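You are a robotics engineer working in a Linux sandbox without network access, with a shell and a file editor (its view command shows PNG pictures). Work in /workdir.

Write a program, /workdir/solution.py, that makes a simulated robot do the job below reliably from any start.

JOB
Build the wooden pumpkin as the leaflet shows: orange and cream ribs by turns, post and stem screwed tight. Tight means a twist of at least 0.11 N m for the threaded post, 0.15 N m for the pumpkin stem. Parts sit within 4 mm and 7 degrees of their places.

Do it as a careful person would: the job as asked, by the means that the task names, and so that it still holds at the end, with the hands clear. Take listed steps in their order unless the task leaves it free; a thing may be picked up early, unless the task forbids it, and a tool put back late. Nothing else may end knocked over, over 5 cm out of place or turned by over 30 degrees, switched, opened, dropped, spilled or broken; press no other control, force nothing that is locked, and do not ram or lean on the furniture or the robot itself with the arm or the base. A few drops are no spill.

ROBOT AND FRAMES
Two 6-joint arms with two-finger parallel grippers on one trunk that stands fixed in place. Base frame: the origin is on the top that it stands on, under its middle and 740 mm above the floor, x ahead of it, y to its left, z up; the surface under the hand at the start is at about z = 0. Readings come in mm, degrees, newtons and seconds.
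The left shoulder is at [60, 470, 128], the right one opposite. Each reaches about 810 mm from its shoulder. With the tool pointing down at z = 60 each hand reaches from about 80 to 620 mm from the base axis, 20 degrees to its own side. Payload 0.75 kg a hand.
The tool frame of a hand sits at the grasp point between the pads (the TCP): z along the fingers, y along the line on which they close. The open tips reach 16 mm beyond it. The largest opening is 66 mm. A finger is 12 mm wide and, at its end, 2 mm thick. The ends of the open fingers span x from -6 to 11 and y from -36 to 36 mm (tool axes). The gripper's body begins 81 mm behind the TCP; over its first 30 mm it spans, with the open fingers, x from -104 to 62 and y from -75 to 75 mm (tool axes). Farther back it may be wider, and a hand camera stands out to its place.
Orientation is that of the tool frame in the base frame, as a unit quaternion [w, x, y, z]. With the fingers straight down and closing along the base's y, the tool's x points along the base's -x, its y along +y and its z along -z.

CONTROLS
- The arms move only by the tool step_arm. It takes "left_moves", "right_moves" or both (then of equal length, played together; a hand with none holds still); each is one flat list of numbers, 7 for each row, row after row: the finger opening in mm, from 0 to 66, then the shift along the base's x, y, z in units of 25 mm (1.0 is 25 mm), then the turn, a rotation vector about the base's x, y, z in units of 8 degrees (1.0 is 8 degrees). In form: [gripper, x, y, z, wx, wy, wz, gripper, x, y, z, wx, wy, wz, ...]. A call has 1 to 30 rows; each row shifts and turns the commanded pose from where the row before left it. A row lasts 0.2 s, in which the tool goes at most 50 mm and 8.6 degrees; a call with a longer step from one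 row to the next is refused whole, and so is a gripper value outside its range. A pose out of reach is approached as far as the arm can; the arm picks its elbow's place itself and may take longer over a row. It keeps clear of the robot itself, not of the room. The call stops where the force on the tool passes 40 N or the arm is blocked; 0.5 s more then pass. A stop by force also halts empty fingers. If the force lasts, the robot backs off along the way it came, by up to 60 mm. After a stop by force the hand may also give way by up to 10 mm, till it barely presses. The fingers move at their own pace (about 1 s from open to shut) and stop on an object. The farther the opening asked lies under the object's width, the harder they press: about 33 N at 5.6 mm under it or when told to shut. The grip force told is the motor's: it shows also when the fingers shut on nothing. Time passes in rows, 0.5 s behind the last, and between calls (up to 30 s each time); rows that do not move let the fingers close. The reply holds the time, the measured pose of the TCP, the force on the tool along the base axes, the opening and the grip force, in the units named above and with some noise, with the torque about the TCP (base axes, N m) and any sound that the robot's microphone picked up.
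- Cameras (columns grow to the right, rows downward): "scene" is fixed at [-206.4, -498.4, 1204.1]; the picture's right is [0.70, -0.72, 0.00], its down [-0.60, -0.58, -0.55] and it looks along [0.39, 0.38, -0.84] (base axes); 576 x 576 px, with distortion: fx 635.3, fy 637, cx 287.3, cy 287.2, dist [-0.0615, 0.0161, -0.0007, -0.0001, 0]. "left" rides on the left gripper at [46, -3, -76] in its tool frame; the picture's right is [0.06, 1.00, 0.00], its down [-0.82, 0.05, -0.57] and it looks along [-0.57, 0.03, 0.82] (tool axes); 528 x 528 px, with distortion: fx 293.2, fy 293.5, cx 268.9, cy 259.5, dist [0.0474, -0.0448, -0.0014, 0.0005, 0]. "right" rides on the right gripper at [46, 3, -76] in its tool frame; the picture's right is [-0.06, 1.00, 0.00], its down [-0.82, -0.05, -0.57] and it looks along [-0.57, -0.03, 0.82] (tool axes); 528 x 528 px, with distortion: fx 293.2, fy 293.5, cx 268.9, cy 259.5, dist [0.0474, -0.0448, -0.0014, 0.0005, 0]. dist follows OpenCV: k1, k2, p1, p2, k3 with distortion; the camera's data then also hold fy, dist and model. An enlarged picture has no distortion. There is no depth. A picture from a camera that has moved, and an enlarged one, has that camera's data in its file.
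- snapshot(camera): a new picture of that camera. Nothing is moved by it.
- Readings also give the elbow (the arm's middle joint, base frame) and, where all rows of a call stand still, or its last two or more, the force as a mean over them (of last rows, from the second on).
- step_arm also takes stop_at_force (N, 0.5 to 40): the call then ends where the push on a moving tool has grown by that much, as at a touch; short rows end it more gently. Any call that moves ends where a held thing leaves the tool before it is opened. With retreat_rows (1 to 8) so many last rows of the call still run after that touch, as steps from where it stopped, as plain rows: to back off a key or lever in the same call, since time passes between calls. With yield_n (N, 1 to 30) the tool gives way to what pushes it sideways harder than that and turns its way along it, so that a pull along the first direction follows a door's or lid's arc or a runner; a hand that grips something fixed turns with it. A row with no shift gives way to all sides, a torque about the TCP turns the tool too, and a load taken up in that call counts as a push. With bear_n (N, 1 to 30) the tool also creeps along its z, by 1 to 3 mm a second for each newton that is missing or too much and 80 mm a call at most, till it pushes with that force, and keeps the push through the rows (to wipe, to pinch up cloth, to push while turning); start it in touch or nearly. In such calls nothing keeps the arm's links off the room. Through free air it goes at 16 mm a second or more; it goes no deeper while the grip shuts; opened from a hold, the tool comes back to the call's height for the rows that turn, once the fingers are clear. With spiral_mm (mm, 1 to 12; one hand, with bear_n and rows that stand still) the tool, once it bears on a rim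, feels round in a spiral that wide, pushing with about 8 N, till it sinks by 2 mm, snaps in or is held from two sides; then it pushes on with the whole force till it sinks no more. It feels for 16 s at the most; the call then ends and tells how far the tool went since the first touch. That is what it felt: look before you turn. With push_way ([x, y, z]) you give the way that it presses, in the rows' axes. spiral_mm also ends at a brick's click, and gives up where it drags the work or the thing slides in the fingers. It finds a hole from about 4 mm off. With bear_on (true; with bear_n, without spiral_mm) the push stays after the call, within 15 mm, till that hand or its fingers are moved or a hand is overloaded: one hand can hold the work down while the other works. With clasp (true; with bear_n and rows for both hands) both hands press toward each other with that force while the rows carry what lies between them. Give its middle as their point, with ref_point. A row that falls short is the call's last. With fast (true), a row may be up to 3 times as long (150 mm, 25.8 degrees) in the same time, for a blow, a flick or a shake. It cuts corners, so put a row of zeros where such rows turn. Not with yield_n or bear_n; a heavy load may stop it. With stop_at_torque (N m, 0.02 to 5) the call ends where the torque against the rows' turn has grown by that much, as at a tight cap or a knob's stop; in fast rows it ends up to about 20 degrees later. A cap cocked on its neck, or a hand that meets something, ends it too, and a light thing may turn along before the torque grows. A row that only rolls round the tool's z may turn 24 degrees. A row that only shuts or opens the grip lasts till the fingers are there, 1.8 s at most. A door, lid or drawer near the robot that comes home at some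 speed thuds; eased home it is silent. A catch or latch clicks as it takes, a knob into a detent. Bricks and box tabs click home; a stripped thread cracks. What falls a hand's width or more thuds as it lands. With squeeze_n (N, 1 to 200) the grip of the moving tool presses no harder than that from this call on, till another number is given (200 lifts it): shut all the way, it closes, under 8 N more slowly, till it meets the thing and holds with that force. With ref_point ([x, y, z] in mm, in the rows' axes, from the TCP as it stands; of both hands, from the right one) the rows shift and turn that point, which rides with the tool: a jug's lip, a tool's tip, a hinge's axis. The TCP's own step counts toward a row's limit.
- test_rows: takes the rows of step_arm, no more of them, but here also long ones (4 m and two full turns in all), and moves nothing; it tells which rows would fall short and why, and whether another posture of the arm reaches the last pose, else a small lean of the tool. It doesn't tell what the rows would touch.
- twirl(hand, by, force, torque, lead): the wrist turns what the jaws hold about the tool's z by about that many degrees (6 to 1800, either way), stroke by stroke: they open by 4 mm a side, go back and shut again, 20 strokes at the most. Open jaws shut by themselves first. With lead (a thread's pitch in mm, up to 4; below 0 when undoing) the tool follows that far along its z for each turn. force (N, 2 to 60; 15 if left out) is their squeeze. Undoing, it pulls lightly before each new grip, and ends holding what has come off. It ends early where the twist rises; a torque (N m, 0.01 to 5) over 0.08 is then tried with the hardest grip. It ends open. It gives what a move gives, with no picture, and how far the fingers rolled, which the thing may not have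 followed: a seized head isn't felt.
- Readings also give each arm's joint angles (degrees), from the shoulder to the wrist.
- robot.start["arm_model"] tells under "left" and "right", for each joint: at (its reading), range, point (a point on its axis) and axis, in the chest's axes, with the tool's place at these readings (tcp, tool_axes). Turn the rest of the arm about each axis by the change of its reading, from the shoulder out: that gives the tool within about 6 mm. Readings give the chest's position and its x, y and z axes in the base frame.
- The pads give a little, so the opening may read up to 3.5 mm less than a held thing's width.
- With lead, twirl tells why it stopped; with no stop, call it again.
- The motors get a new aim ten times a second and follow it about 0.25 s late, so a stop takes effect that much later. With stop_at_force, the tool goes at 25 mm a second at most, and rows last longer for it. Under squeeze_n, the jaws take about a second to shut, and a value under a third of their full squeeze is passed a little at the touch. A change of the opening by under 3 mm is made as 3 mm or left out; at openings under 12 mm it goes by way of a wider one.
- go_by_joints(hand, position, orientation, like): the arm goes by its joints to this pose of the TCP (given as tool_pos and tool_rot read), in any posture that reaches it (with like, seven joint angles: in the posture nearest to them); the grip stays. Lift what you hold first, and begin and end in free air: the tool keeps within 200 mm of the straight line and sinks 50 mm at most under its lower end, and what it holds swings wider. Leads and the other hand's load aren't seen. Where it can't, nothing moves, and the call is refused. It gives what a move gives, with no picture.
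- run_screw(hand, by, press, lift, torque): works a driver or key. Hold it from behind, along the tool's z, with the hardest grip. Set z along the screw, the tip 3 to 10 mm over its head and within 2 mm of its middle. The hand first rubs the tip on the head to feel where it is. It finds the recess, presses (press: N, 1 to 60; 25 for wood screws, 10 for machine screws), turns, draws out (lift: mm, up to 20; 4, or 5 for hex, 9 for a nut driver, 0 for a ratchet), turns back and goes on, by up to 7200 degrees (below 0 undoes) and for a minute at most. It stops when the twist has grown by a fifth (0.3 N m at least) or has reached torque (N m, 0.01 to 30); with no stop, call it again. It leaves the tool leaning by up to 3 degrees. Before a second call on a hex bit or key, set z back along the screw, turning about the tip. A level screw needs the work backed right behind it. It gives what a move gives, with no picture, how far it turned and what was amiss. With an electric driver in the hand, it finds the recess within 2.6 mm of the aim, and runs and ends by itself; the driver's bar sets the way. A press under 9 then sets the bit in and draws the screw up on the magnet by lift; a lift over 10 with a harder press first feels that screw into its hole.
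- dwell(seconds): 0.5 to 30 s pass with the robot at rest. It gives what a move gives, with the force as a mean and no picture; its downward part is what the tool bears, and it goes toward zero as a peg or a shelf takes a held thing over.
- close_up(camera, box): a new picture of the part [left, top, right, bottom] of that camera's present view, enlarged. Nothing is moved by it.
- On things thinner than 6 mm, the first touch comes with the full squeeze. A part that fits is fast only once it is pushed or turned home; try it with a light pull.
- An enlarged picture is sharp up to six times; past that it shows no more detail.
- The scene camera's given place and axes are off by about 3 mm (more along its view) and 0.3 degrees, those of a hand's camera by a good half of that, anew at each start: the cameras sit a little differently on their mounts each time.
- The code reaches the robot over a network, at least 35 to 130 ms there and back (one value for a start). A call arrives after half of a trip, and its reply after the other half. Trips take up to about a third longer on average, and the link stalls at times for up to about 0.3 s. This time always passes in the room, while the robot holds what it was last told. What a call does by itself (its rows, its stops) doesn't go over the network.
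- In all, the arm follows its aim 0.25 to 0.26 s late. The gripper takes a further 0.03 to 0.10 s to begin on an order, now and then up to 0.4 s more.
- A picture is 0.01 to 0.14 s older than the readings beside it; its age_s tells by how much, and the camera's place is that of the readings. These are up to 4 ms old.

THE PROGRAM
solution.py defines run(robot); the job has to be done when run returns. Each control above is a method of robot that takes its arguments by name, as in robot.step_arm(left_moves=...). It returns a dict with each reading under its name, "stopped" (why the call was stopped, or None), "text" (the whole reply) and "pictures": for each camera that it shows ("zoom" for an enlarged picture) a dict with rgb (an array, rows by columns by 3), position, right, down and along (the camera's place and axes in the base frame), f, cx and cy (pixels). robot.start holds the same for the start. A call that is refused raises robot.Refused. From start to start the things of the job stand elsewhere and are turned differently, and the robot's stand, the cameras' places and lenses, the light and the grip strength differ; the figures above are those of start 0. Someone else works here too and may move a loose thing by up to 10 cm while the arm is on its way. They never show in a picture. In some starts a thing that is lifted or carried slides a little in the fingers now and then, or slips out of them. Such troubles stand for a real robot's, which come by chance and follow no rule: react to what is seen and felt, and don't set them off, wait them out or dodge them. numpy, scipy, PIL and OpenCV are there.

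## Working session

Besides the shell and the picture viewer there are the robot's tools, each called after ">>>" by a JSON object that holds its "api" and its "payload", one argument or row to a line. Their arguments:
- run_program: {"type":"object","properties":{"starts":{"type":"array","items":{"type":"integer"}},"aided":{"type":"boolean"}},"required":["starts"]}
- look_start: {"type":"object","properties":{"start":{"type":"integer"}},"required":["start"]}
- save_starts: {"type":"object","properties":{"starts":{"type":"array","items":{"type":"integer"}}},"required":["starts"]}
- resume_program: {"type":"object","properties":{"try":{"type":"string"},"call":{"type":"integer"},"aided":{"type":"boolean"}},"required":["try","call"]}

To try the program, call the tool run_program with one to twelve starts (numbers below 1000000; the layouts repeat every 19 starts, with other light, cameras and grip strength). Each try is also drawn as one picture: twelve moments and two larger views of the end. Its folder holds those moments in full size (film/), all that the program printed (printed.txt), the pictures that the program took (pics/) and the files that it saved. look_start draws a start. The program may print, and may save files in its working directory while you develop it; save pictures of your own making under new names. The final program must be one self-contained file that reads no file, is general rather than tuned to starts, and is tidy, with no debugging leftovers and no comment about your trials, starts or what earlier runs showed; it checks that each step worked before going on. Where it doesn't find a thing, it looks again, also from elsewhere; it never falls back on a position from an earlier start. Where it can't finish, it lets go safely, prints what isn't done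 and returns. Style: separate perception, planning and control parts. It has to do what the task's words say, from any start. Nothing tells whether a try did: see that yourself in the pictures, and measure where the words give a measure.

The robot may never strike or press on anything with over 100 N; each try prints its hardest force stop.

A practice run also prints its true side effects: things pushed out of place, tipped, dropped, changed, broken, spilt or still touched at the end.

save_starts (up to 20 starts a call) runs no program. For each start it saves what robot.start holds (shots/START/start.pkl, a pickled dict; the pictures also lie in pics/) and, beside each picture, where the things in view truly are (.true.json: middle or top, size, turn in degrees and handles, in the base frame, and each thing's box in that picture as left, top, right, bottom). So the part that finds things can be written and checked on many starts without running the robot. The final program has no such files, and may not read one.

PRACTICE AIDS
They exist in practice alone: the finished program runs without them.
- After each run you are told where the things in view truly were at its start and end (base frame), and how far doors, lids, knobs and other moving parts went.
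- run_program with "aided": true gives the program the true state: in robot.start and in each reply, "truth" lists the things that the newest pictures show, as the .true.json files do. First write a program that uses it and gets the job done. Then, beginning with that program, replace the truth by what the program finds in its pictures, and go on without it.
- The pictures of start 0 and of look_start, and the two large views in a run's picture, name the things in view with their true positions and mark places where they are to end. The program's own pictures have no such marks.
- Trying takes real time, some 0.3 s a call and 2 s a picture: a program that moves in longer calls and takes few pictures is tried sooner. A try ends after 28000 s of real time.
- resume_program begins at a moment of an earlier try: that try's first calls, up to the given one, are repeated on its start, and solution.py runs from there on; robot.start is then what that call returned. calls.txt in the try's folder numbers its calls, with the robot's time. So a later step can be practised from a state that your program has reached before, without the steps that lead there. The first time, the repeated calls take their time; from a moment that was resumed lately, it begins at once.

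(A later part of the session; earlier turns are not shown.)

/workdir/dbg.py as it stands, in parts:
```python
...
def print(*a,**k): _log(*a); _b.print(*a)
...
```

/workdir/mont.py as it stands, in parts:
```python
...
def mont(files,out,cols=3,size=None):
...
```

View /workdir/m.png

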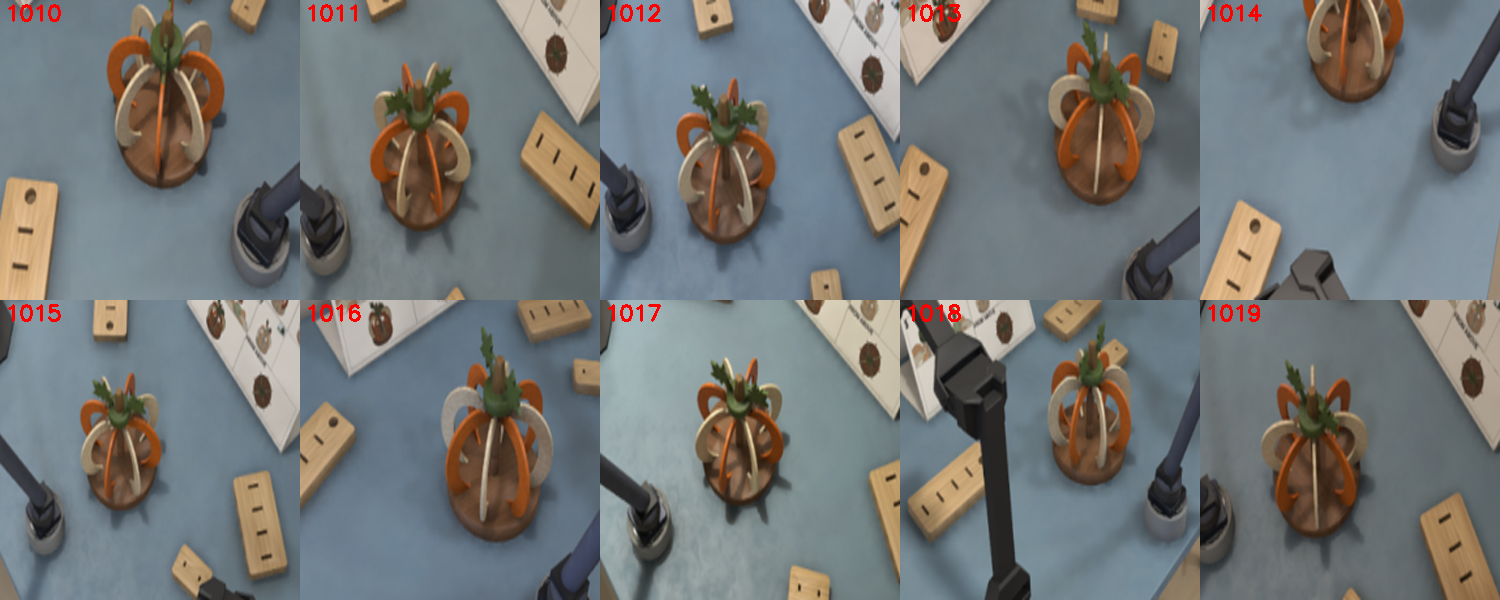

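>>> {"api": "run_program", "payload": {
  "starts": [1020,1021,1022,1023,1024,1025,1026,1027,1028,1044]
}}

```text
start 1020: the program ran to its end; ended at 1455 s after 1230 calls; force stops 0; side effects: none; picture: runs/070_start1020/film.png
truly, at the start (base frame, mm): round pumpkin base middle [215.0, -22.0, 19.0], turned -99.0 degrees; orange rib middle [389.0, 449.0, 78.0], turned -155.0 degrees; cream rib middle [427.0, 369.0, 78.0], turned -155.0 degrees; orange rib middle [408.0, 409.0, 78.0], turned -155.0 degrees; cream rib middle [478.0, -256.0, 78.0], turned -152.0 degrees; orange rib middle [457.0, -217.0, 78.0], turned -152.0 degrees; cream rib middle [446.0, 329.0, 78.0], turned -155.0 degrees; orange rib middle [499.0, -295.0, 78.0], turned -152.0 degrees; cream rib middle [519.0, -334.0, 78.0], turned -152.0 degrees; green crown middle [372.0, 173.0, 11.0], turned -118.0 degrees; wooden leaf middle [138.0, -204.0, 43.0], turned -174.0 degrees; wooden leaf middle [143.0, -247.0, 43.0], turned -174.0 degrees; threaded post middle [458.0, 287.0, 81.0], turned 115.0 degrees; pumpkin stem middle [371.0, -104.0, 22.0], turned 93.0 degrees; short rib rack middle [482.0, -279.0, 11.0], turned -62.0 degrees; long rib rack middle [421.0, 366.0, 11.0], turned -65.0 degrees
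truly, at the end (base frame, mm): round pumpkin base middle [216.0, -24.0, 19.0], turned -101.0 degrees; orange rib middle [181.0, 28.0, 80.0], turned 124.0 degrees; cream rib middle [154.0, -10.0, 80.0], turned 169.0 degrees; orange rib middle [269.0, 12.0, 80.0], turned 34.0 degrees; cream rib middle [205.0, -86.0, 80.0], turned -101.0 degrees; orange rib middle [252.0, -76.0, 80.0], turned -56.0 degrees; cream rib middle [228.0, 38.0, 80.0], turned 79.0 degrees; orange rib middle [163.0, -58.0, 80.0], turned -146.0 degrees; cream rib middle [278.0, -38.0, 80.0], turned -11.0 degrees; green crown middle [216.0, -23.0, 153.0], turned -58.0 degrees; wooden leaf middle [193.0, 14.0, 184.0], turned 122.0 degrees; wooden leaf middle [238.0, -62.0, 184.0], turned -58.0 degrees; threaded post middle [216.0, -24.0, 99.0], turned -173.0 degrees; pumpkin stem middle [216.0, -24.0, 186.0], turned 47.0 degrees; leaf pane middle [280.0, -889.0, 66.0], turned 0.0 degrees; leaf pane middle [280.0, -937.0, 66.0], turned 0.0 degrees
The post is tight: it has borne a twist of 0.23 N m.
The stem is tight: it has borne a twist of 0.21 N m.
The pumpkin is built.

start 1021: the program ran to its end; ended at 1529 s after 1232 calls; force stops 0; side effects: none; picture: runs/070_start1021/film.png
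truly, at the start (base frame, mm): round pumpkin base middle [191.0, -55.0, 19.0], turned -65.0 degrees; orange rib middle [418.0, 409.0, 78.0], turned 149.0 degrees; cream rib middle [373.0, 334.0, 78.0], turned 149.0 degrees; orange rib middle [396.0, 372.0, 78.0], turned 149.0 degrees; cream rib middle [517.0, -235.0, 78.0], turned -175.0 degrees; orange rib middle [513.0, -192.0, 78.0], turned -175.0 degrees; cream rib middle [351.0, 296.0, 78.0], turned 149.0 degrees; orange rib middle [521.0, -279.0, 78.0], turned -175.0 degrees; cream rib middle [525.0, -323.0, 78.0], turned -175.0 degrees; green crown middle [244.0, 136.0, 11.0], turned -98.0 degrees; wooden leaf middle [151.0, -233.0, 43.0], turned 169.0 degrees; wooden leaf middle [142.0, -276.0, 43.0], turned 169.0 degrees; threaded post middle [322.0, 262.0, 81.0], turned 59.0 degrees; pumpkin stem middle [240.0, -229.0, 22.0], turned 103.0 degrees; short rib rack middle [512.0, -258.0, 11.0], turned -85.0 degrees; long rib rack middle [368.0, 337.0, 11.0], turned -121.0 degrees
truly, at the end (base frame, mm): round pumpkin base middle [191.0, -55.0, 19.0], turned -65.0 degrees; orange rib middle [212.0, 4.0, 80.0], turned 69.0 degrees; cream rib middle [164.0, 2.0, 80.0], turned 115.0 degrees; orange rib middle [131.0, -34.0, 80.0], turned 160.0 degrees; cream rib middle [218.0, -112.0, 80.0], turned -65.0 degrees; orange rib middle [251.0, -77.0, 80.0], turned -20.0 degrees; cream rib middle [247.0, -26.0, 80.0], turned 25.0 degrees; orange rib middle [169.0, -115.0, 80.0], turned -110.0 degrees; cream rib middle [133.0, -82.0, 80.0], turned -155.0 degrees; green crown middle [191.0, -55.0, 153.0], turned 159.0 degrees; wooden leaf middle [150.0, -39.0, 184.0], turned 159.0 degrees; wooden leaf middle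 [231.0, -71.0, 185.0], turned -22.0 degrees; threaded post middle [191.0, -55.0, 99.0], turned 163.0 degrees; pumpkin stem middle [191.0, -55.0, 186.0], turned 106.0 degrees; leaf pane middle [280.0, -939.0, 66.0], turned 0.0 degrees; leaf pane middle [280.0, -987.0, 66.0], turned 0.0 degrees
The post is tight: it has borne a twist of 0.23 N m.
The stem is tight: it has borne a twist of 0.21 N m.
The pumpkin is built.

start 1022: the program ran to its end; ended at 1429 s after 1213 calls; force stops 0; side effects: none; picture: runs/070_start1022/film.png
truly, at the start (base frame, mm): round pumpkin base middle [262.0, -48.0, 19.0], turned -70.0 degrees; orange rib middle [487.0, 412.0, 78.0], turned 157.0 degrees; cream rib middle [452.0, 331.0, 78.0], turned 157.0 degrees; orange rib middle [469.0, 372.0, 78.0], turned 157.0 degrees; cream rib middle [519.0, -261.0, 78.0], turned 178.0 degrees; orange rib middle [520.0, -217.0, 78.0], turned 178.0 degrees; cream rib middle [435.0, 291.0, 78.0], turned 157.0 degrees; orange rib middle [517.0, -305.0, 78.0], turned 178.0 degrees; cream rib middle [515.0, -349.0, 78.0], turned 178.0 degrees; green crown middle [249.0, 149.0, 11.0], turned -99.0 degrees; wooden leaf middle [130.0, -311.0, 43.0], turned -158.0 degrees; wooden leaf middle [147.0, -352.0, 43.0], turned -158.0 degrees; threaded post middle [411.0, 253.0, 81.0], turned 67.0 degrees; pumpkin stem middle [185.0, -228.0, 22.0], turned 102.0 degrees; short rib rack middle [511.0, -283.0, 11.0], turned -92.0 degrees; long rib rack middle [446.0, 334.0, 11.0], turned -113.0 degrees
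truly, at the end (base frame, mm): round pumpkin base middle [262.0, -49.0, 19.0], turned -71.0 degrees; orange rib middle [282.0, -108.0, 80.0], turned -71.0 degrees; cream rib middle [203.0, -23.0, 80.0], turned 154.0 degrees; orange rib middle [241.0, 11.0, 80.0], turned 109.0 degrees; cream rib middle [234.0, -106.0, 80.0], turned -116.0 degrees; orange rib middle [321.0, -28.0, 80.0], turned 19.0 degrees; cream rib middle [289.0, 9.0, 80.0], turned 64.0 degrees; orange rib middle [202.0, -69.0, 80.0], turned -160.0 degrees; cream rib middle [319.0, -76.0, 80.0], turned -26.0 degrees; green crown middle [261.0, -48.0, 153.0], turned -70.0 degrees; wooden leaf middle [276.0, -90.0, 184.0], turned -70.0 degrees; wooden leaf middle [246.0, -7.0, 184.0], turned 110.0 degrees; threaded post middle [262.0, -49.0, 99.0], turned -98.0 degrees; pumpkin stem middle [262.0, -49.0, 186.0], turned 95.0 degrees; long rib rack middle [445.0, 335.0, 11.0], turned -114.0 degrees; leaf block middle [161.0, -325.0, 11.0], turned -68.0 degrees
The post is tight: it has borne a twist of 0.21 N m.
The stem is tight: it has borne a twist of 0.24 N m.
The pumpkin is built.

start 1023: the program ran to its end; ended at 1487 s after 1228 calls; force stops 0; side effects: none; picture: runs/070_start1023/film.png
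truly, at the start (base frame, mm): round pumpkin base middle [278.0, -58.0, 19.0], turned -108.0 degrees; orange rib middle [389.0, 410.0, 78.0], turned -170.0 degrees; cream rib middle [404.0, 323.0, 78.0], turned -170.0 degrees; orange rib middle [397.0, 366.0, 78.0], turned -170.0 degrees; cream rib middle [477.0, -346.0, 78.0], turned -158.0 degrees; orange rib middle [461.0, -305.0, 78.0], turned -158.0 degrees; cream rib middle [412.0, 280.0, 78.0], turned -170.0 degrees; orange rib middle [493.0, -387.0, 78.0], turned -158.0 degrees; cream rib middle [509.0, -428.0, 78.0], turned -158.0 degrees; green crown middle [234.0, 175.0, 11.0], turned -101.0 degrees; wooden leaf middle [283.0, -324.0, 43.0], turned -158.0 degrees; wooden leaf middle [300.0, -365.0, 43.0], turned -158.0 degrees; threaded post middle [413.0, 235.0, 81.0], turned 100.0 degrees; pumpkin stem middle [278.0, -226.0, 22.0], turned 116.0 degrees; long rib rack middle [398.0, 322.0, 11.0], turned -80.0 degrees; leaf block middle [313.0, -336.0, 11.0], turned -68.0 degrees
truly, at the end (base frame, mm): round pumpkin base middle [278.0, -57.0, 19.0], turned -108.0 degrees; orange rib middle [298.0, 3.0, 80.0], turned 72.0 degrees; cream rib middle [307.0, -113.0, 80.0], turned -62.0 degrees; orange rib middle [217.0, -40.0, 80.0], turned 162.0 degrees; cream rib middle [335.0, -28.0, 80.0], turned 27.0 degrees; orange rib middle [259.0, -117.0, 80.0], turned -108.0 degrees; cream rib middle [249.0, -1.0, 80.0], turned 117.0 degrees; orange rib middle [338.0, -79.0, 80.0], turned -18.0 degrees; cream rib middle [222.0, -86.0, 80.0], turned -153.0 degrees; green crown middle [278.0, -57.0, 153.0], turned -16.0 degrees; wooden leaf middle [320.0, -70.0, 184.0], turned -16.0 degrees; wooden leaf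 middle [235.0, -45.0, 184.0], turned 164.0 degrees; threaded post middle [278.0, -57.0, 99.0], turned 57.0 degrees; pumpkin stem middle [278.0, -57.0, 186.0], turned -168.0 degrees; short rib rack middle [476.0, -369.0, 11.0], turned -69.0 degrees; leaf block middle [312.0, -336.0, 11.0], turned -68.0 degrees
The post is tight: it has borne a twist of 0.23 N m.
The stem is tight: it has borne a twist of 0.22 N m.
The pumpkin is built.

start 1024: the program ran to its end; ended at 1586 s after 1282 calls; force stops 0; side effects: none; picture: runs/070_start1024/film.png
truly, at the start (base frame, mm): round pumpkin base middle [258.0, -1.0, 19.0], turned -123.0 degrees; orange rib middle [484.0, 471.0, 78.0], turned 174.0 degrees; cream rib middle [475.0, 383.0, 78.0], turned 174.0 degrees; orange rib middle [480.0, 427.0, 78.0], turned 174.0 degrees; cream rib middle [506.0, -329.0, 78.0], turned -157.0 degrees; orange rib middle [489.0, -289.0, 78.0], turned -157.0 degrees; cream rib middle [471.0, 339.0, 78.0], turned 174.0 degrees; orange rib middle [523.0, -370.0, 78.0], turned -157.0 degrees; cream rib middle [540.0, -411.0, 78.0], turned -157.0 degrees; green crown middle [318.0, 236.0, 11.0], turned -111.0 degrees; wooden leaf middle [181.0, -233.0, 43.0], turned -149.0 degrees; wooden leaf middle [204.0, -271.0, 43.0], turned -149.0 degrees; threaded post middle [460.0, 296.0, 81.0], turned 84.0 degrees; pumpkin stem middle [345.0, -178.0, 22.0], turned 95.0 degrees; short rib rack middle [508.0, -352.0, 11.0], turned -67.0 degrees; long rib rack middle [469.0, 384.0, 11.0], turned -96.0 degrees
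truly, at the end (base frame, mm): round pumpkin base middle [258.0, 0.0, 19.0], turned -123.0 degrees; orange rib middle [320.0, 12.0, 80.0], turned 12.0 degrees; cream rib middle [205.0, 35.0, 80.0], turned 147.0 degrees; orange rib middle [246.0, 62.0, 80.0], turned 101.0 degrees; cream rib middle [224.0, -53.0, 80.0], turned -124.0 degrees; orange rib middle [271.0, -62.0, 80.0], turned -79.0 degrees; cream rib middle [294.0, 52.0, 80.0], turned 57.0 degrees; orange rib middle [196.0, -13.0, 80.0], turned -168.0 degrees; cream rib middle [312.0, -35.0, 80.0], turned -34.0 degrees; green crown middle [258.0, 1.0, 153.0], turned -77.0 degrees; wooden leaf middle [267.0, -43.0, 184.0], turned -77.0 degrees; wooden leaf middle [248.0, 44.0, 184.0], turned 103.0 degrees; threaded post middle [258.0, 0.0, 99.0], turned 115.0 degrees; pumpkin stem middle [258.0, 0.0, 186.0], turned 143.0 degrees; leaf pane middle [330.0, -889.0, 66.0], turned 0.0 degrees; leaf pane middle [330.0, -937.0, 66.0], turned 0.0 degrees
The post is tight: it has borne a twist of 0.21 N m.
Trouble: the cream rib does not sit right.
The stem is tight: it has borne a twist of 0.27 N m.
The pumpkin is built.

start 1025: the program ran to its end; ended at 1450 s after 1209 calls; force stops 0; side effects: none; picture: runs/070_start1025/film.png
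truly, at the start (base frame, mm): round pumpkin base middle [188.0, 44.0, 19.0], turned -106.0 degrees; orange rib middle [400.0, 390.0, 78.0], turned -167.0 degrees; cream rib middle [420.0, 304.0, 78.0], turned -167.0 degrees; orange rib middle [410.0, 347.0, 78.0], turned -167.0 degrees; cream rib middle [423.0, -301.0, 78.0], turned 146.0 degrees; orange rib middle [448.0, -265.0, 78.0], turned 146.0 degrees; cream rib middle [430.0, 261.0, 78.0], turned -167.0 degrees; orange rib middle [398.0, -337.0, 78.0], turned 146.0 degrees; cream rib middle [373.0, -373.0, 78.0], turned 146.0 degrees; green crown middle [156.0, 246.0, 11.0], turned -118.0 degrees; wooden leaf middle [152.0, -240.0, 43.0], turned -165.0 degrees; wooden leaf middle [163.0, -283.0, 43.0], turned -165.0 degrees; threaded post middle [434.0, 217.0, 81.0], turned 103.0 degrees; pumpkin stem middle [226.0, -137.0, 22.0], turned 91.0 degrees; short rib rack middle [405.0, -315.0, 11.0], turned -124.0 degrees; leaf block middle [180.0, -255.0, 11.0], turned -75.0 degrees
truly, at the end (base frame, mm): round pumpkin base middle [188.0, 43.0, 19.0], turned -106.0 degrees; orange rib middle [127.0, 61.0, 80.0], turned 165.0 degrees; cream rib middle [157.0, 99.0, 80.0], turned 119.0 degrees; orange rib middle [205.0, 104.0, 80.0], turned 74.0 degrees; cream rib middle [219.0, -12.0, 80.0], turned -60.0 degrees; orange rib middle [171.0, -17.0, 80.0], turned -106.0 degrees; cream rib middle [243.0, 74.0, 80.0], turned 30.0 degrees; orange rib middle [249.0, 26.0, 80.0], turned -15.0 degrees; cream rib middle [132.0, 13.0, 80.0], turned -151.0 degrees; green crown middle [187.0, 43.0, 153.0], turned -107.0 degrees; wooden leaf middle [174.0, 1.0, 184.0], turned -107.0 degrees; wooden leaf middle [201.0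, 86.0, 184.0], turned 73.0 degrees; threaded post middle [188.0, 43.0, 99.0], turned 180.0 degrees; pumpkin stem middle [188.0, 43.0, 186.0], turned 56.0 degrees; leaf pane middle [280.0, -839.0, 66.0], turned 0.0 degrees; leaf pane middle [280.0, -887.0, 66.0], turned 0.0 degrees
The post is tight: it has borne a twist of 0.21 N m.
The stem is tight: it has borne a twist of 0.27 N m.
The pumpkin is built.

start 1026: the program ran to its end; ended at 1427 s after 1204 calls; force stops 0; side effects: none; picture: runs/070_start1026/film.png
truly, at the start (base frame, mm): round pumpkin base middle [248.0, -5.0, 19.0], turned -89.0 degrees; orange rib middle [401.0, 407.0, 78.0], turned -145.0 degrees; cream rib middle [452.0, 335.0, 78.0], turned -145.0 degrees; orange rib middle [427.0, 371.0, 78.0], turned -145.0 degrees; cream rib middle [417.0, -289.0, 78.0], turned 154.0 degrees; orange rib middle [436.0, -250.0, 78.0], turned 154.0 degrees; cream rib middle [477.0, 299.0, 78.0], turned -145.0 degrees; orange rib middle [397.0, -328.0, 78.0], turned 154.0 degrees; cream rib middle [378.0, -368.0, 78.0], turned 154.0 degrees; green crown middle [294.0, 163.0, 11.0], turned -92.0 degrees; wooden leaf middle [97.0, -290.0, 43.0], turned -174.0 degrees; wooden leaf middle [101.0, -334.0, 43.0], turned -174.0 degrees; threaded post middle [497.0, 259.0, 81.0], turned 125.0 degrees; pumpkin stem middle [159.0, -142.0, 22.0], turned 103.0 degrees; short rib rack middle [401.0, -306.0, 11.0], turned -116.0 degrees; long rib rack middle [446.0, 331.0, 11.0], turned -55.0 degrees
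truly, at the end (base frame, mm): round pumpkin base middle [252.0, -9.0, 19.0], turned -93.0 degrees; orange rib middle [209.0, 38.0, 80.0], turned 133.0 degrees; cream rib middle [315.0, -12.0, 80.0], turned -3.0 degrees; orange rib middle [298.0, 34.0, 80.0], turned 42.0 degrees; cream rib middle [188.0, -6.0, 80.0], turned 177.0 degrees; orange rib middle [294.0, -55.0, 80.0], turned -47.0 degrees; cream rib middle [255.0, 55.0, 80.0], turned 87.0 degrees; orange rib middle [205.0, -52.0, 80.0], turned -137.0 degrees; cream rib middle [249.0, -72.0, 80.0], turned -92.0 degrees; green crown middle [252.0, -8.0, 153.0], turned 132.0 degrees; wooden leaf middle [222.0, 25.0, 184.0], turned 132.0 degrees; wooden leaf middle [280.0, -42.0, 184.0], turned -48.0 degrees; threaded post middle [252.0, -9.0, 99.0], turned 168.0 degrees; pumpkin stem middle [252.0, -9.0, 186.0], turned 61.0 degrees; short rib rack middle [399.0, -307.0, 11.0], turned -117.0 degrees; turkey wing middle [267.0, 820.0, 27.0], turned -180.0 degrees
The post is tight: it has borne a twist of 0.23 N m.
The stem is tight: it has borne a twist of 0.26 N m.
The pumpkin is built.

start 1027: the program ran to its end; ended at 1517 s after 1213 calls; force stops 0; side effects: none; picture: runs/070_start1027/film.png
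truly, at the start (base frame, mm): round pumpkin base middle [252.0, -18.0, 19.0], turned -87.0 degrees; orange rib middle [427.0, 394.0, 78.0], turned 163.0 degrees; cream rib middle [402.0, 310.0, 78.0], turned 163.0 degrees; orange rib middle [415.0, 352.0, 78.0], turned 163.0 degrees; cream rib middle [450.0, -313.0, 78.0], turned 143.0 degrees; orange rib middle [477.0, -278.0, 78.0], turned 143.0 degrees; cream rib middle [389.0, 268.0, 78.0], turned 163.0 degrees; orange rib middle [423.0, -348.0, 78.0], turned 143.0 degrees; cream rib middle [397.0, -383.0, 78.0], turned 143.0 degrees; green crown middle [158.0, 149.0, 11.0], turned -96.0 degrees; wooden leaf middle [149.0, -188.0, 43.0], turned -178.0 degrees; wooden leaf middle [151.0, -232.0, 43.0], turned -178.0 degrees; threaded post middle [370.0, 228.0, 81.0], turned 73.0 degrees; pumpkin stem middle [327.0, -186.0, 22.0], turned 73.0 degrees; short rib rack middle [432.0, -327.0, 11.0], turned -127.0 degrees; long rib rack middle [396.0, 312.0, 11.0], turned -107.0 degrees
truly, at the end (base frame, mm): round pumpkin base middle [253.0, -17.0, 19.0], turned -88.0 degrees; orange rib middle [251.0, 46.0, 80.0], turned 92.0 degrees; cream rib middle [206.0, 26.0, 80.0], turned 137.0 degrees; orange rib middle [190.0, -19.0, 80.0], turned -177.0 degrees; cream rib middle [299.0, -60.0, 80.0], turned -43.0 degrees; orange rib middle [316.0, -15.0, 80.0], turned 2.0 degrees; cream rib middle [296.0, 29.0, 80.0], turned 47.0 degrees; orange rib middle [255.0, -80.0, 80.0], turned -88.0 degrees; cream rib middle [210.0, -63.0, 80.0], turned -133.0 degrees; green crown middle [252.0, -17.0, 153.0], turned -89.0 degrees; wooden leaf middle [253.0, -61.0, 184.0], turned -89.0 degrees; wooden leaf middle [252.0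, 27.0, 184.0], turned 91.0 degrees; threaded post middle [253.0, -17.0, 99.0], turned 169.0 degrees; pumpkin stem middle [253.0, -17.0, 186.0], turned 101.0 degrees; short rib rack middle [428.0, -328.0, 11.0], turned -127.0 degrees; leaf pane middle [280.0, -889.0, 66.0], turned 0.0 degrees
The post is tight: it has borne a twist of 0.22 N m.
The stem is tight: it has borne a twist of 0.23 N m.
The pumpkin is built.

start 1028: the program ran to its end; ended at 1411 s after 1199 calls; force stops 0; side effects: none; picture: runs/070_start1028/film.png
truly, at the start (base frame, mm): round pumpkin base middle [260.0, -64.0, 19.0], turned -83.0 degrees; orange rib middle [414.0, 403.0, 78.0], turned 149.0 degrees; cream rib middle [368.0, 327.0, 78.0], turned 149.0 degrees; orange rib middle [391.0, 365.0, 78.0], turned 149.0 degrees; cream rib middle [500.0, -279.0, 78.0], turned -143.0 degrees; orange rib middle [474.0, -243.0, 78.0], turned -143.0 degrees; cream rib middle [346.0, 289.0, 78.0], turned 149.0 degrees; orange rib middle [526.0, -314.0, 78.0], turned -143.0 degrees; cream rib middle [553.0, -349.0, 78.0], turned -143.0 degrees; green crown middle [232.0, 92.0, 11.0], turned -92.0 degrees; wooden leaf middle [182.0, -272.0, 43.0], turned -161.0 degrees; wooden leaf middle [197.0, -314.0, 43.0], turned -161.0 degrees; threaded post middle [318.0, 255.0, 81.0], turned 59.0 degrees; pumpkin stem middle [335.0, -230.0, 22.0], turned 70.0 degrees; short rib rack middle [508.0, -300.0, 11.0], turned -53.0 degrees; long rib rack middle [363.0, 330.0, 11.0], turned -121.0 degrees
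truly, at the end (base frame, mm): round pumpkin base middle [259.0, -64.0, 19.0], turned -83.0 degrees; orange rib middle [267.0, -127.0, 80.0], turned -82.0 degrees; cream rib middle [209.0, -24.0, 80.0], turned 142.0 degrees; orange rib middle [252.0, -1.0, 80.0], turned 97.0 degrees; cream rib middle [220.0, -113.0, 80.0], turned -128.0 degrees; orange rib middle [197.0, -74.0, 80.0], turned -173.0 degrees; cream rib middle [298.0, -14.0, 80.0], turned 52.0 degrees; orange rib middle [322.0, -56.0, 80.0], turned 7.0 degrees; cream rib middle [309.0, -103.0, 80.0], turned -38.0 degrees; green crown middle [259.0, -63.0, 153.0], turned -171.0 degrees; wooden leaf middle [216.0, -71.0, 184.0], turned -171.0 degrees; wooden leaf middle [303.0, -56.0, 184.0], turned 9.0 degrees; threaded post middle [259.0, -64.0, 99.0], turned -84.0 degrees; pumpkin stem middle [259.0, -64.0, 186.0], turned 79.0 degrees; leaf block middle [211.0, -286.0, 11.0], turned -71.0 degrees
The post is tight: it has borne a twist of 0.22 N m.
The stem is tight: it has borne a twist of 0.26 N m.
The pumpkin is built.

start 1044: the program ran to its end; ended at 1415 s after 1178 calls; force stops 0; side effects: none; picture: runs/070_start1044/film.png
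truly, at the start (base frame, mm): round pumpkin base middle [188.0, 44.0, 19.0], turned -106.0 degrees; orange rib middle [400.0, 390.0, 78.0], turned -167.0 degrees; cream rib middle [420.0, 304.0, 78.0], turned -167.0 degrees; orange rib middle [410.0, 347.0, 78.0], turned -167.0 degrees; cream rib middle [423.0, -301.0, 78.0], turned 146.0 degrees; orange rib middle [448.0, -265.0, 78.0], turned 146.0 degrees; cream rib middle [430.0, 261.0, 78.0], turned -167.0 degrees; orange rib middle [398.0, -337.0, 78.0], turned 146.0 degrees; cream rib middle [373.0, -373.0, 78.0], turned 146.0 degrees; green crown middle [156.0, 246.0, 11.0], turned -118.0 degrees; wooden leaf middle [152.0, -240.0, 43.0], turned -165.0 degrees; wooden leaf middle [163.0, -283.0, 43.0], turned -165.0 degrees; threaded post middle [434.0, 217.0, 81.0], turned 103.0 degrees; pumpkin stem middle [226.0, -137.0, 22.0], turned 91.0 degrees; short rib rack middle [405.0, -315.0, 11.0], turned -124.0 degrees; long rib rack middle [414.0, 302.0, 11.0], turned -77.0 degrees
truly, at the end (base frame, mm): round pumpkin base middle [188.0, 44.0, 19.0], turned -106.0 degrees; orange rib middle [126.0, 61.0, 80.0], turned 164.0 degrees; cream rib middle [157.0, 99.0, 80.0], turned 119.0 degrees; orange rib middle [205.0, 104.0, 80.0], turned 74.0 degrees; cream rib middle [219.0, -11.0, 80.0], turned -61.0 degrees; orange rib middle [248.0, 26.0, 80.0], turned -16.0 degrees; cream rib middle [243.0, 75.0, 80.0], turned 30.0 degrees; orange rib middle [170.0, -17.0, 80.0], turned -105.0 degrees; cream rib middle [132.0, 12.0, 80.0], turned -151.0 degrees; green crown middle [188.0, 43.0, 153.0], turned -103.0 degrees; wooden leaf middle [178.0, 0.0, 184.0], turned -103.0 degrees; wooden leaf middle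 [198.0, 86.0, 184.0], turned 77.0 degrees; threaded post middle [188.0, 44.0, 99.0], turned -179.0 degrees; pumpkin stem middle [188.0, 44.0, 186.0], turned 52.0 degrees; leaf pane middle [280.0, -839.0, 66.0], turned 0.0 degrees; leaf pane middle [280.0, -887.0, 66.0], turned 0.0 degrees
The post is tight: it has borne a twist of 0.26 N m.
The stem is tight: it has borne a twist of 0.25 N m.
The pumpkin is built.
```

```bash
cd /workdir && awk '{printf "%s", ($4=="close_up"?"c":($4=="snapshot"?"S":($4=="go_by_joints"?"G":"."))); if (NR%100==0) printf " %d\n", NR}' runs/070_start1024/calls.txt; echo; ls runs/070_start1024/pics | grep -v zoom | grep png | tr '\n' ' '; cat mont.py | head -30; sed -n 1,140p src/j_eyes.py
```

```text
G.G.SScccccc.S.S.S.S..S.S...S.S.S.S..S.S..ccccccc.c...c..............cc...ccc....ccc.....ccc.......c 100
cc.........ccc...ccc.c.c...............ccc..........................ccc..........................ccc 200
........................ccc...........................ccc..........................ccc..c..c........ 300
....cc...ccc......ccc..ccc..........ccc...ccc..c.c.............cc...ccc.....ccc..ccc............ccc. 400
..ccc.c..c..............cc.....ccc....ccc...ccc..........ccc..............ccc...ccc.c.c............c 500
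c...ccc....ccc....ccc............ccc...ccc..c..c............cc......ccc.ccc....ccc............ccc... 600
ccc.c.c............cc...ccc......ccc............ccc...ccc.c..c............cc....ccc...ccc...ccc..... 700
......ccc...ccc.c.c.................cc...ccc....ccc.......ccc............ccc...ccc....cccccc..cc..cc 800
...............ccc......ccc................ccc...ccc.c.c.....................ccc.....ccc.ccc.....ccc 900
...............ccc...ccc.c..c.....................ccc...ccc...........ccc...ccc..ccc...c..c......... 1000
.....cc.................................cc...........................cc..........................cc. 1100
........................cc....................cc.cc.c..c................cc....ccc......ccc.....ccc.. 1200
.........ccc...ccc.c..c.............cc..ccc.....ccc..ccc............ccc...ccc...cc
000_left.png 000_right.png 000_scene.png 006_scene.png 007_scene.png 018_left.png 021_left.png 023_left.png 026_left.png 031_left.png 033_left.png 039_right.png 042_right.png 044_right.png 047_right.png 052_right.png 054_right.png import sys, numpy as np
from PIL import Image
def mont(files,out,cols=3,size=None):
    ims=[Image.open(f).convert('RGB') if isinstance(f,str) else Image.fromarray(f) for f in files]
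    if size is None: size=max(max(i.size) for i in ims)
    rows=(len(ims)+cols-1)//cols
    M=Image.new('RGB',(cols*size,rows*size))
    for k,i in enumerate(ims):
        s=size/max(i.size)
        M.paste(i.resize((int(i.size[0]*s),int(i.size[1]*s)),Image.LANCZOS),((k%cols)*size,(k//cols)*size))
    M.save(out)
if __name__=='__main__':
    mont(sys.argv[4:],sys.argv[1],int(sys.argv[2]),int(sys.argv[3]) or None)
# =====================================================================================
# Perception: keeping the world in line with what the cameras show
# =====================================================================================

class Camera:
    """The scene camera, or the one on an arm."""

    def __init__(self, robot, name, arm=None):
        picture = robot.start["pictures"][name]
        self.robot, self.name = robot, name
        self.frame = arm.eye if arm else Frame(picture_pose(picture))
        self.lens = View(picture, self.frame, np.zeros(3) if arm else None)

    def faces(self, point):
        return self.lens.contains(self.lens.project(point))

    def view(self, points=None, margin=12.0):
        """A new picture: the whole one, or an enlarged one of these points."""
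        if points is None:
            picture = self.robot.snapshot(camera=self.name)["pictures"][self.name]
        else:
            size = self.lens.size[0]
            pixels = np.clip(self.lens.project(points), 0, size)
            half = np.ptp(pixels, axis=0).max() / 2 + margin * self.lens.scale(points.mean(0))
            half = np.clip(half, size / 12, size / 2 - 1)
            middle = np.clip((pixels.min(0) + pixels.max(0)) / 2, half, size - half)
            box = np.r_[middle - half, middle + half].tolist()
            picture = self.robot.close_up(camera=self.name, box=box)["pictures"]["zoom"]
        return View(picture, self.frame, self.lens.table_colour)


class Eyes:
    """Finds things and measures their poses, and with them those of the hands."""
    HAND_SLACK = (1.5, 1.5, 1.5, 0.5, 0.5, 0.5)
    SCENE_SLACK = (0.5, 0.5, 2, 0.1, 0.1, 0.05)
    RANGE_SLACK = (0, 0, 10, 0, 0, 0)
    PAD_SLACK = (3, 1, 3, 1, 4, 1)
    SEATED_SLACK = (0.3, 0.3, 0.5, 1, 1, 1)
    SCREW_SLACK = (0.3, 0.3, 1, 0.3, 0.3, 0)
    LOOSE_SLACK = (4, 4, 4, 5, 5, 5)
    TABLE = (330, 0), (330, 560)

    def __init__(self, robot, world, arms):
        self.world, self.arms = world, arms
        self.scene = Camera(robot, "scene")
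        self.cameras = {arm: Camera(robot, arm.side, arm) for arm in arms}

    def balls(self):
        return np.concatenate([arm.balls() for arm in self.arms])

    def blockers(self):
        return Blockers(self.world.bodies(), self.balls())

    def holder(self, thing):
        return next((arm for arm in self.arms if arm.pads is thing.frame.parent), None)

    def fit(self, views, things, reach=4.0, loose=()):
        """Fit things to the views. If the first is free to turn and its slots do not show, search for them."""
        fit, thing = self.fit_edges(views, things, reach, loose), things[0]
        free = thing in loose or len(things) == 1 and not self.holder(thing)
        shown, fitted = fit.support(thing.body, rims=True), [frame.local for frame in fit.frames]
        if free and thing.kind.slots and shown < 0.6:
            thing.frame.put(slots_found(views, self.blockers(), thing.world(), *thing.kind.slots))
            turned = self.fit_edges(views, things, 3, loose)
            if turned.support(thing.body, rims=True) > shown + 0.1:
                turned.starts = fit.starts
                return turned
            self.restore(fit.frames, fitted)
        return fit

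    def fit_edges(self, views, things, reach, loose):
        """Fit things, the hands that hold or see them and the scene camera to the views."""
        slacks = {}
        for thing in things:
            holder = self.holder(thing)
            if holder:
                slacks.update({holder.pads: self.PAD_SLACK, holder.tool: self.HAND_SLACK})
            elif thing in loose or thing.askew and thing.frame.parent is None:
                slacks[thing.frame] = self.LOOSE_SLACK * np.array([1, 1, 1, 1, 1, not thing.kind.threaded])
            elif thing.frame.parent:
                seat = self.world.mounted.get(thing, thing.home)
                thing.frame.local = seat @ from_twist(0.8 * to_twist(inverse(seat) @ thing.frame.local))
                slacks[thing.frame] = self.SCREW_SLACK if thing.kind.threaded else self.SEATED_SLACK
            else:
                steep = np.abs(thing.world()[2, :3]) > 0.9
                slacks[thing.frame] = np.r_[reach * ~steep, 2 * reach * steep]
        for view in views:
            if view.frame.parent:
                slacks[view.frame.parent] = self.HAND_SLACK
            elif len(views) > 1:
                slacks[view.frame] = self.SCENE_SLACK
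            elif self.world.base in things:
                slacks[view.frame] = self.RANGE_SLACK
        fit = Fit(views, [body for thing in things for body in thing.bodies], slacks, self.blockers(), reach)
        for arm in self.arms:
            arm.keep_fit()
        return fit

    def restore(self, frames, places):
        for frame, place in zip(frames, places):
            frame.local = place
        for arm in self.arms:
            arm.keep_fit()

    def undo(self, fit):
        self.restore(fit.frames, fit.starts)

    def searcher(self, view, thing, floors=()):
        """A search for a thing, with what it bears, where the view shows nothing else that is known.

        It may lie on the bodies `floors`, so these count only where they show their own colour.
        """
        group = self.world.group(thing)
        others = self.world.bodies(without=group)
        taken = view.covered([body for body in others if body.material and body not in floors])
        for body in set(floors) & set(others):
            taken |= view.covered([body]) & (view.mask(body.material) > 0.15 * view.mask(thing.body.material))
        return Search(view, thing.frame, [member.body for member in group], view.covered(others, self.balls()), taken)

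    def search(self, view, thing, area):
        """Scores and poses of a thing on the table, best first."""
        search, rests = self.searcher(view, thing), thing.kind.rests
        if len(self.world.group(thing)) > 1:
            rests = spun(rests[0], 12)
        found = search.on_ground(rests, area)
        sides_up = {tuple(place[2].round(1)): place for _, place in found[::-1]}
        places = distinct([place for _, place in found[:5]] + list(sides_up.values()))
        steps = [search.step / 2, search.step / 2, 0, 0, 0, 6 * (len(rests) > 1)]
        return ranked(polish([search], place, steps, pose(place[:3, :3].T)) for place in places) or [(0.0, None)]

    def search_askew(self, views, part, area):
        """Scores and poses of a part that leans on something or has dropped straight down, best first."""
        floors = [thing.body for thing in (self.world.base, *self.world.holders)]
        searches, middle = [self.searcher(view, part, floors) for view in views], part.body.shape.middle
        rated = [(np.mean([search.rate(place[None], 0.6 * search.step) for search in searches]), place)
                 for _, place in in_the_air(searches, area)[:500]]
        places = [place for _, place in ranked(rated)[:24]] + [shift(z=-drop) @ part.world() for drop in (0, 15, 30)]
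        steps = [0.7 * searches[0].step] * 3 + [8, 8, 8 * (not part.kind.threaded)]
        return ranked(polish(searches, place, steps, shift(*middle)) for place in places)
```

```bash
cd /workdir && python3 - <<'EOF'
import glob,json,re
fs=sorted(glob.glob('runs/070_start1024/pics/*_zoom.png'),key=lambda f:int(re.findall(r'(\d+)_zoom',f)[0]))
calls=[l.split() for l in open('runs/070_start1024/calls.txt')]
cu=[int(c[0]) for c in calls if c[3]=='close_up']
print(len(fs),len(cu))
sel=[(n,f) for n,f in zip(cu,fs) if 770<=n<=850]
print([n for n,f in sel])
from mont import mont
mont([f for n,f in sel][:24],'m.png',6,260)
EOF
```

```text
322 322
[774, 775, 776, 780, 781, 782, 787, 788, 789, 790, 791, 792, 795, 796, 799, 800, 816, 817, 818, 825, 826, 827, 844, 845, 846, 850]
```

View /workdir/m.png

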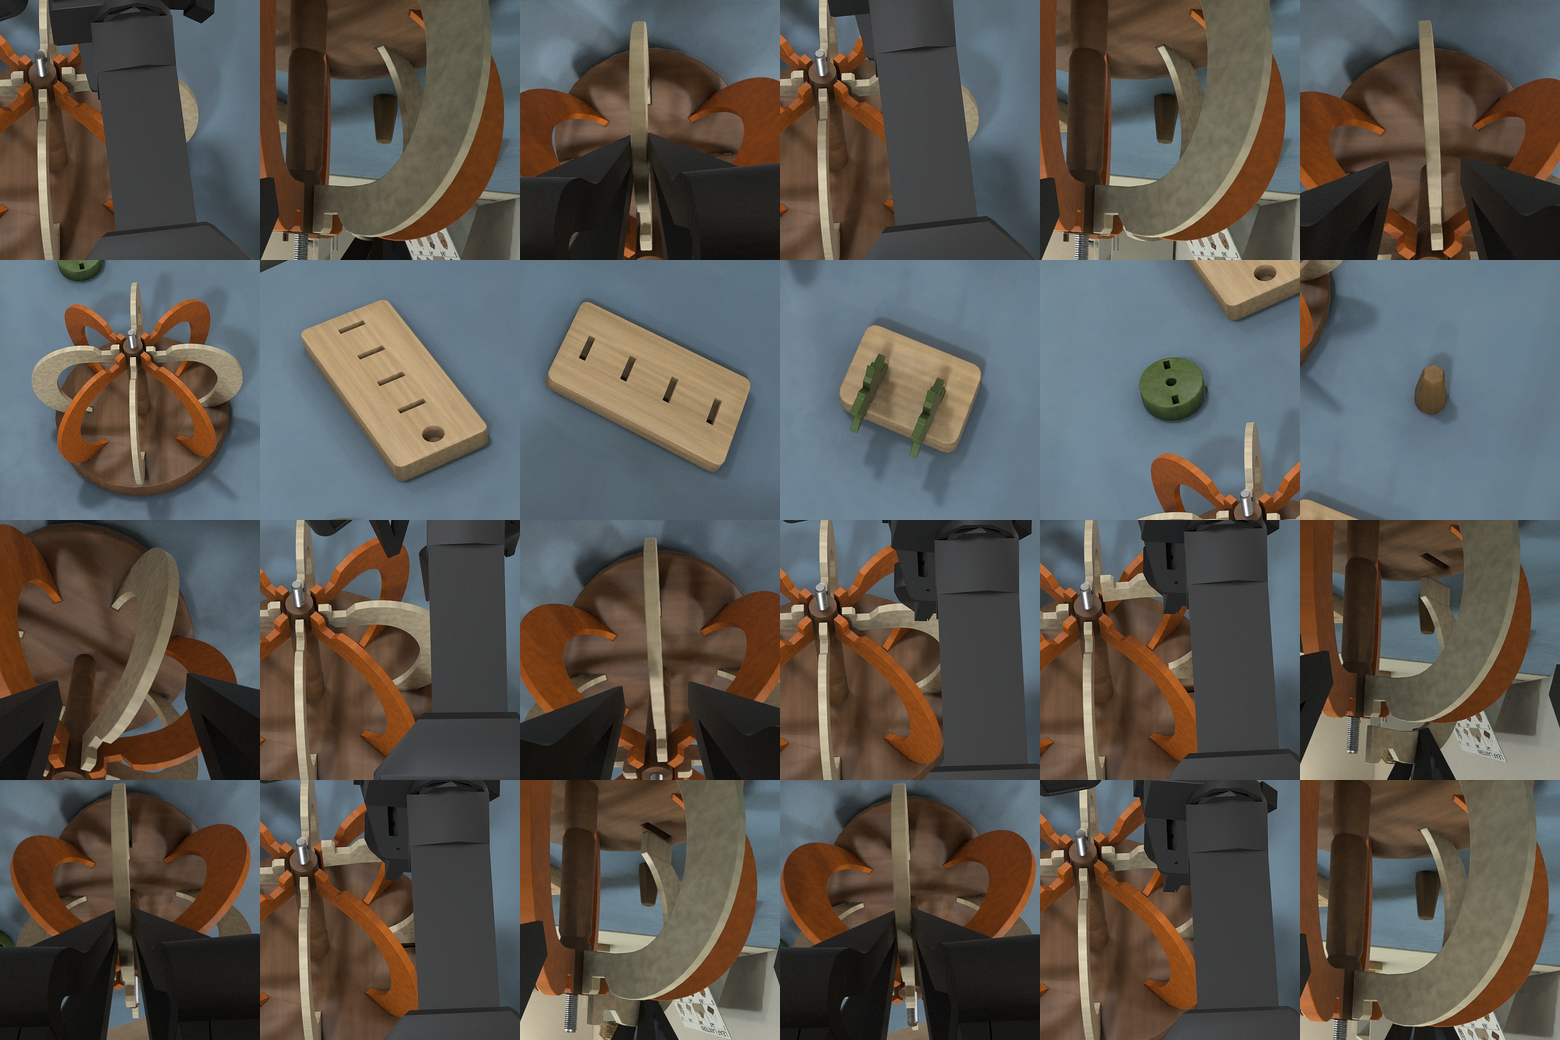

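```bash
cd /workdir && md5sum solution.py old/final_v2.py && head -28 solution.py && grep -nEi "open\(|pickle|truth|debug|trial|earlier|todo|start [0-9]|np\.load|imread|imwrite" solution.py; grep -c "print(" solution.py
```

```text
149fd06954cc8b75da182778a568e408  solution.py
149fd06954cc8b75da182778a568e408  old/final_v2.py
"""Builds the wooden pumpkin with two arms: the post, the ribs by turns, the crown, the stem and the leaves.

Perception fits models of the kit's parts to the edges in the pictures, and so also learns how the arms truly stand.
Planning chooses arms, grasps, viewpoints and clear paths. Control makes the moves and feels the parts home.
Each step is checked with the cameras, and is tried again from a fresh look at the table where it has not worked.
"""

import copy
import heapq
import itertools
from collections import Counter, namedtuple
from functools import partial

import cv2
import numpy as np
from scipy.ndimage import maximum_filter, minimum_filter1d, uniform_filter
from scipy.optimize import least_squares, linear_sum_assignment
from scipy.spatial.transform import Rotation

# =====================================================================================
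# Rigid motions. A pose is a 4 x 4 matrix; lengths are in mm, angles in degrees.
# =====================================================================================

DEG = np.pi / 180
UP = np.array([0.0, 0.0, 1.0])
TWIST_UNITS = np.array([1, 1, 1, DEG, DEG, DEG])


716:    """These poses without those that are nearly the same as an earlier one."""
4
```

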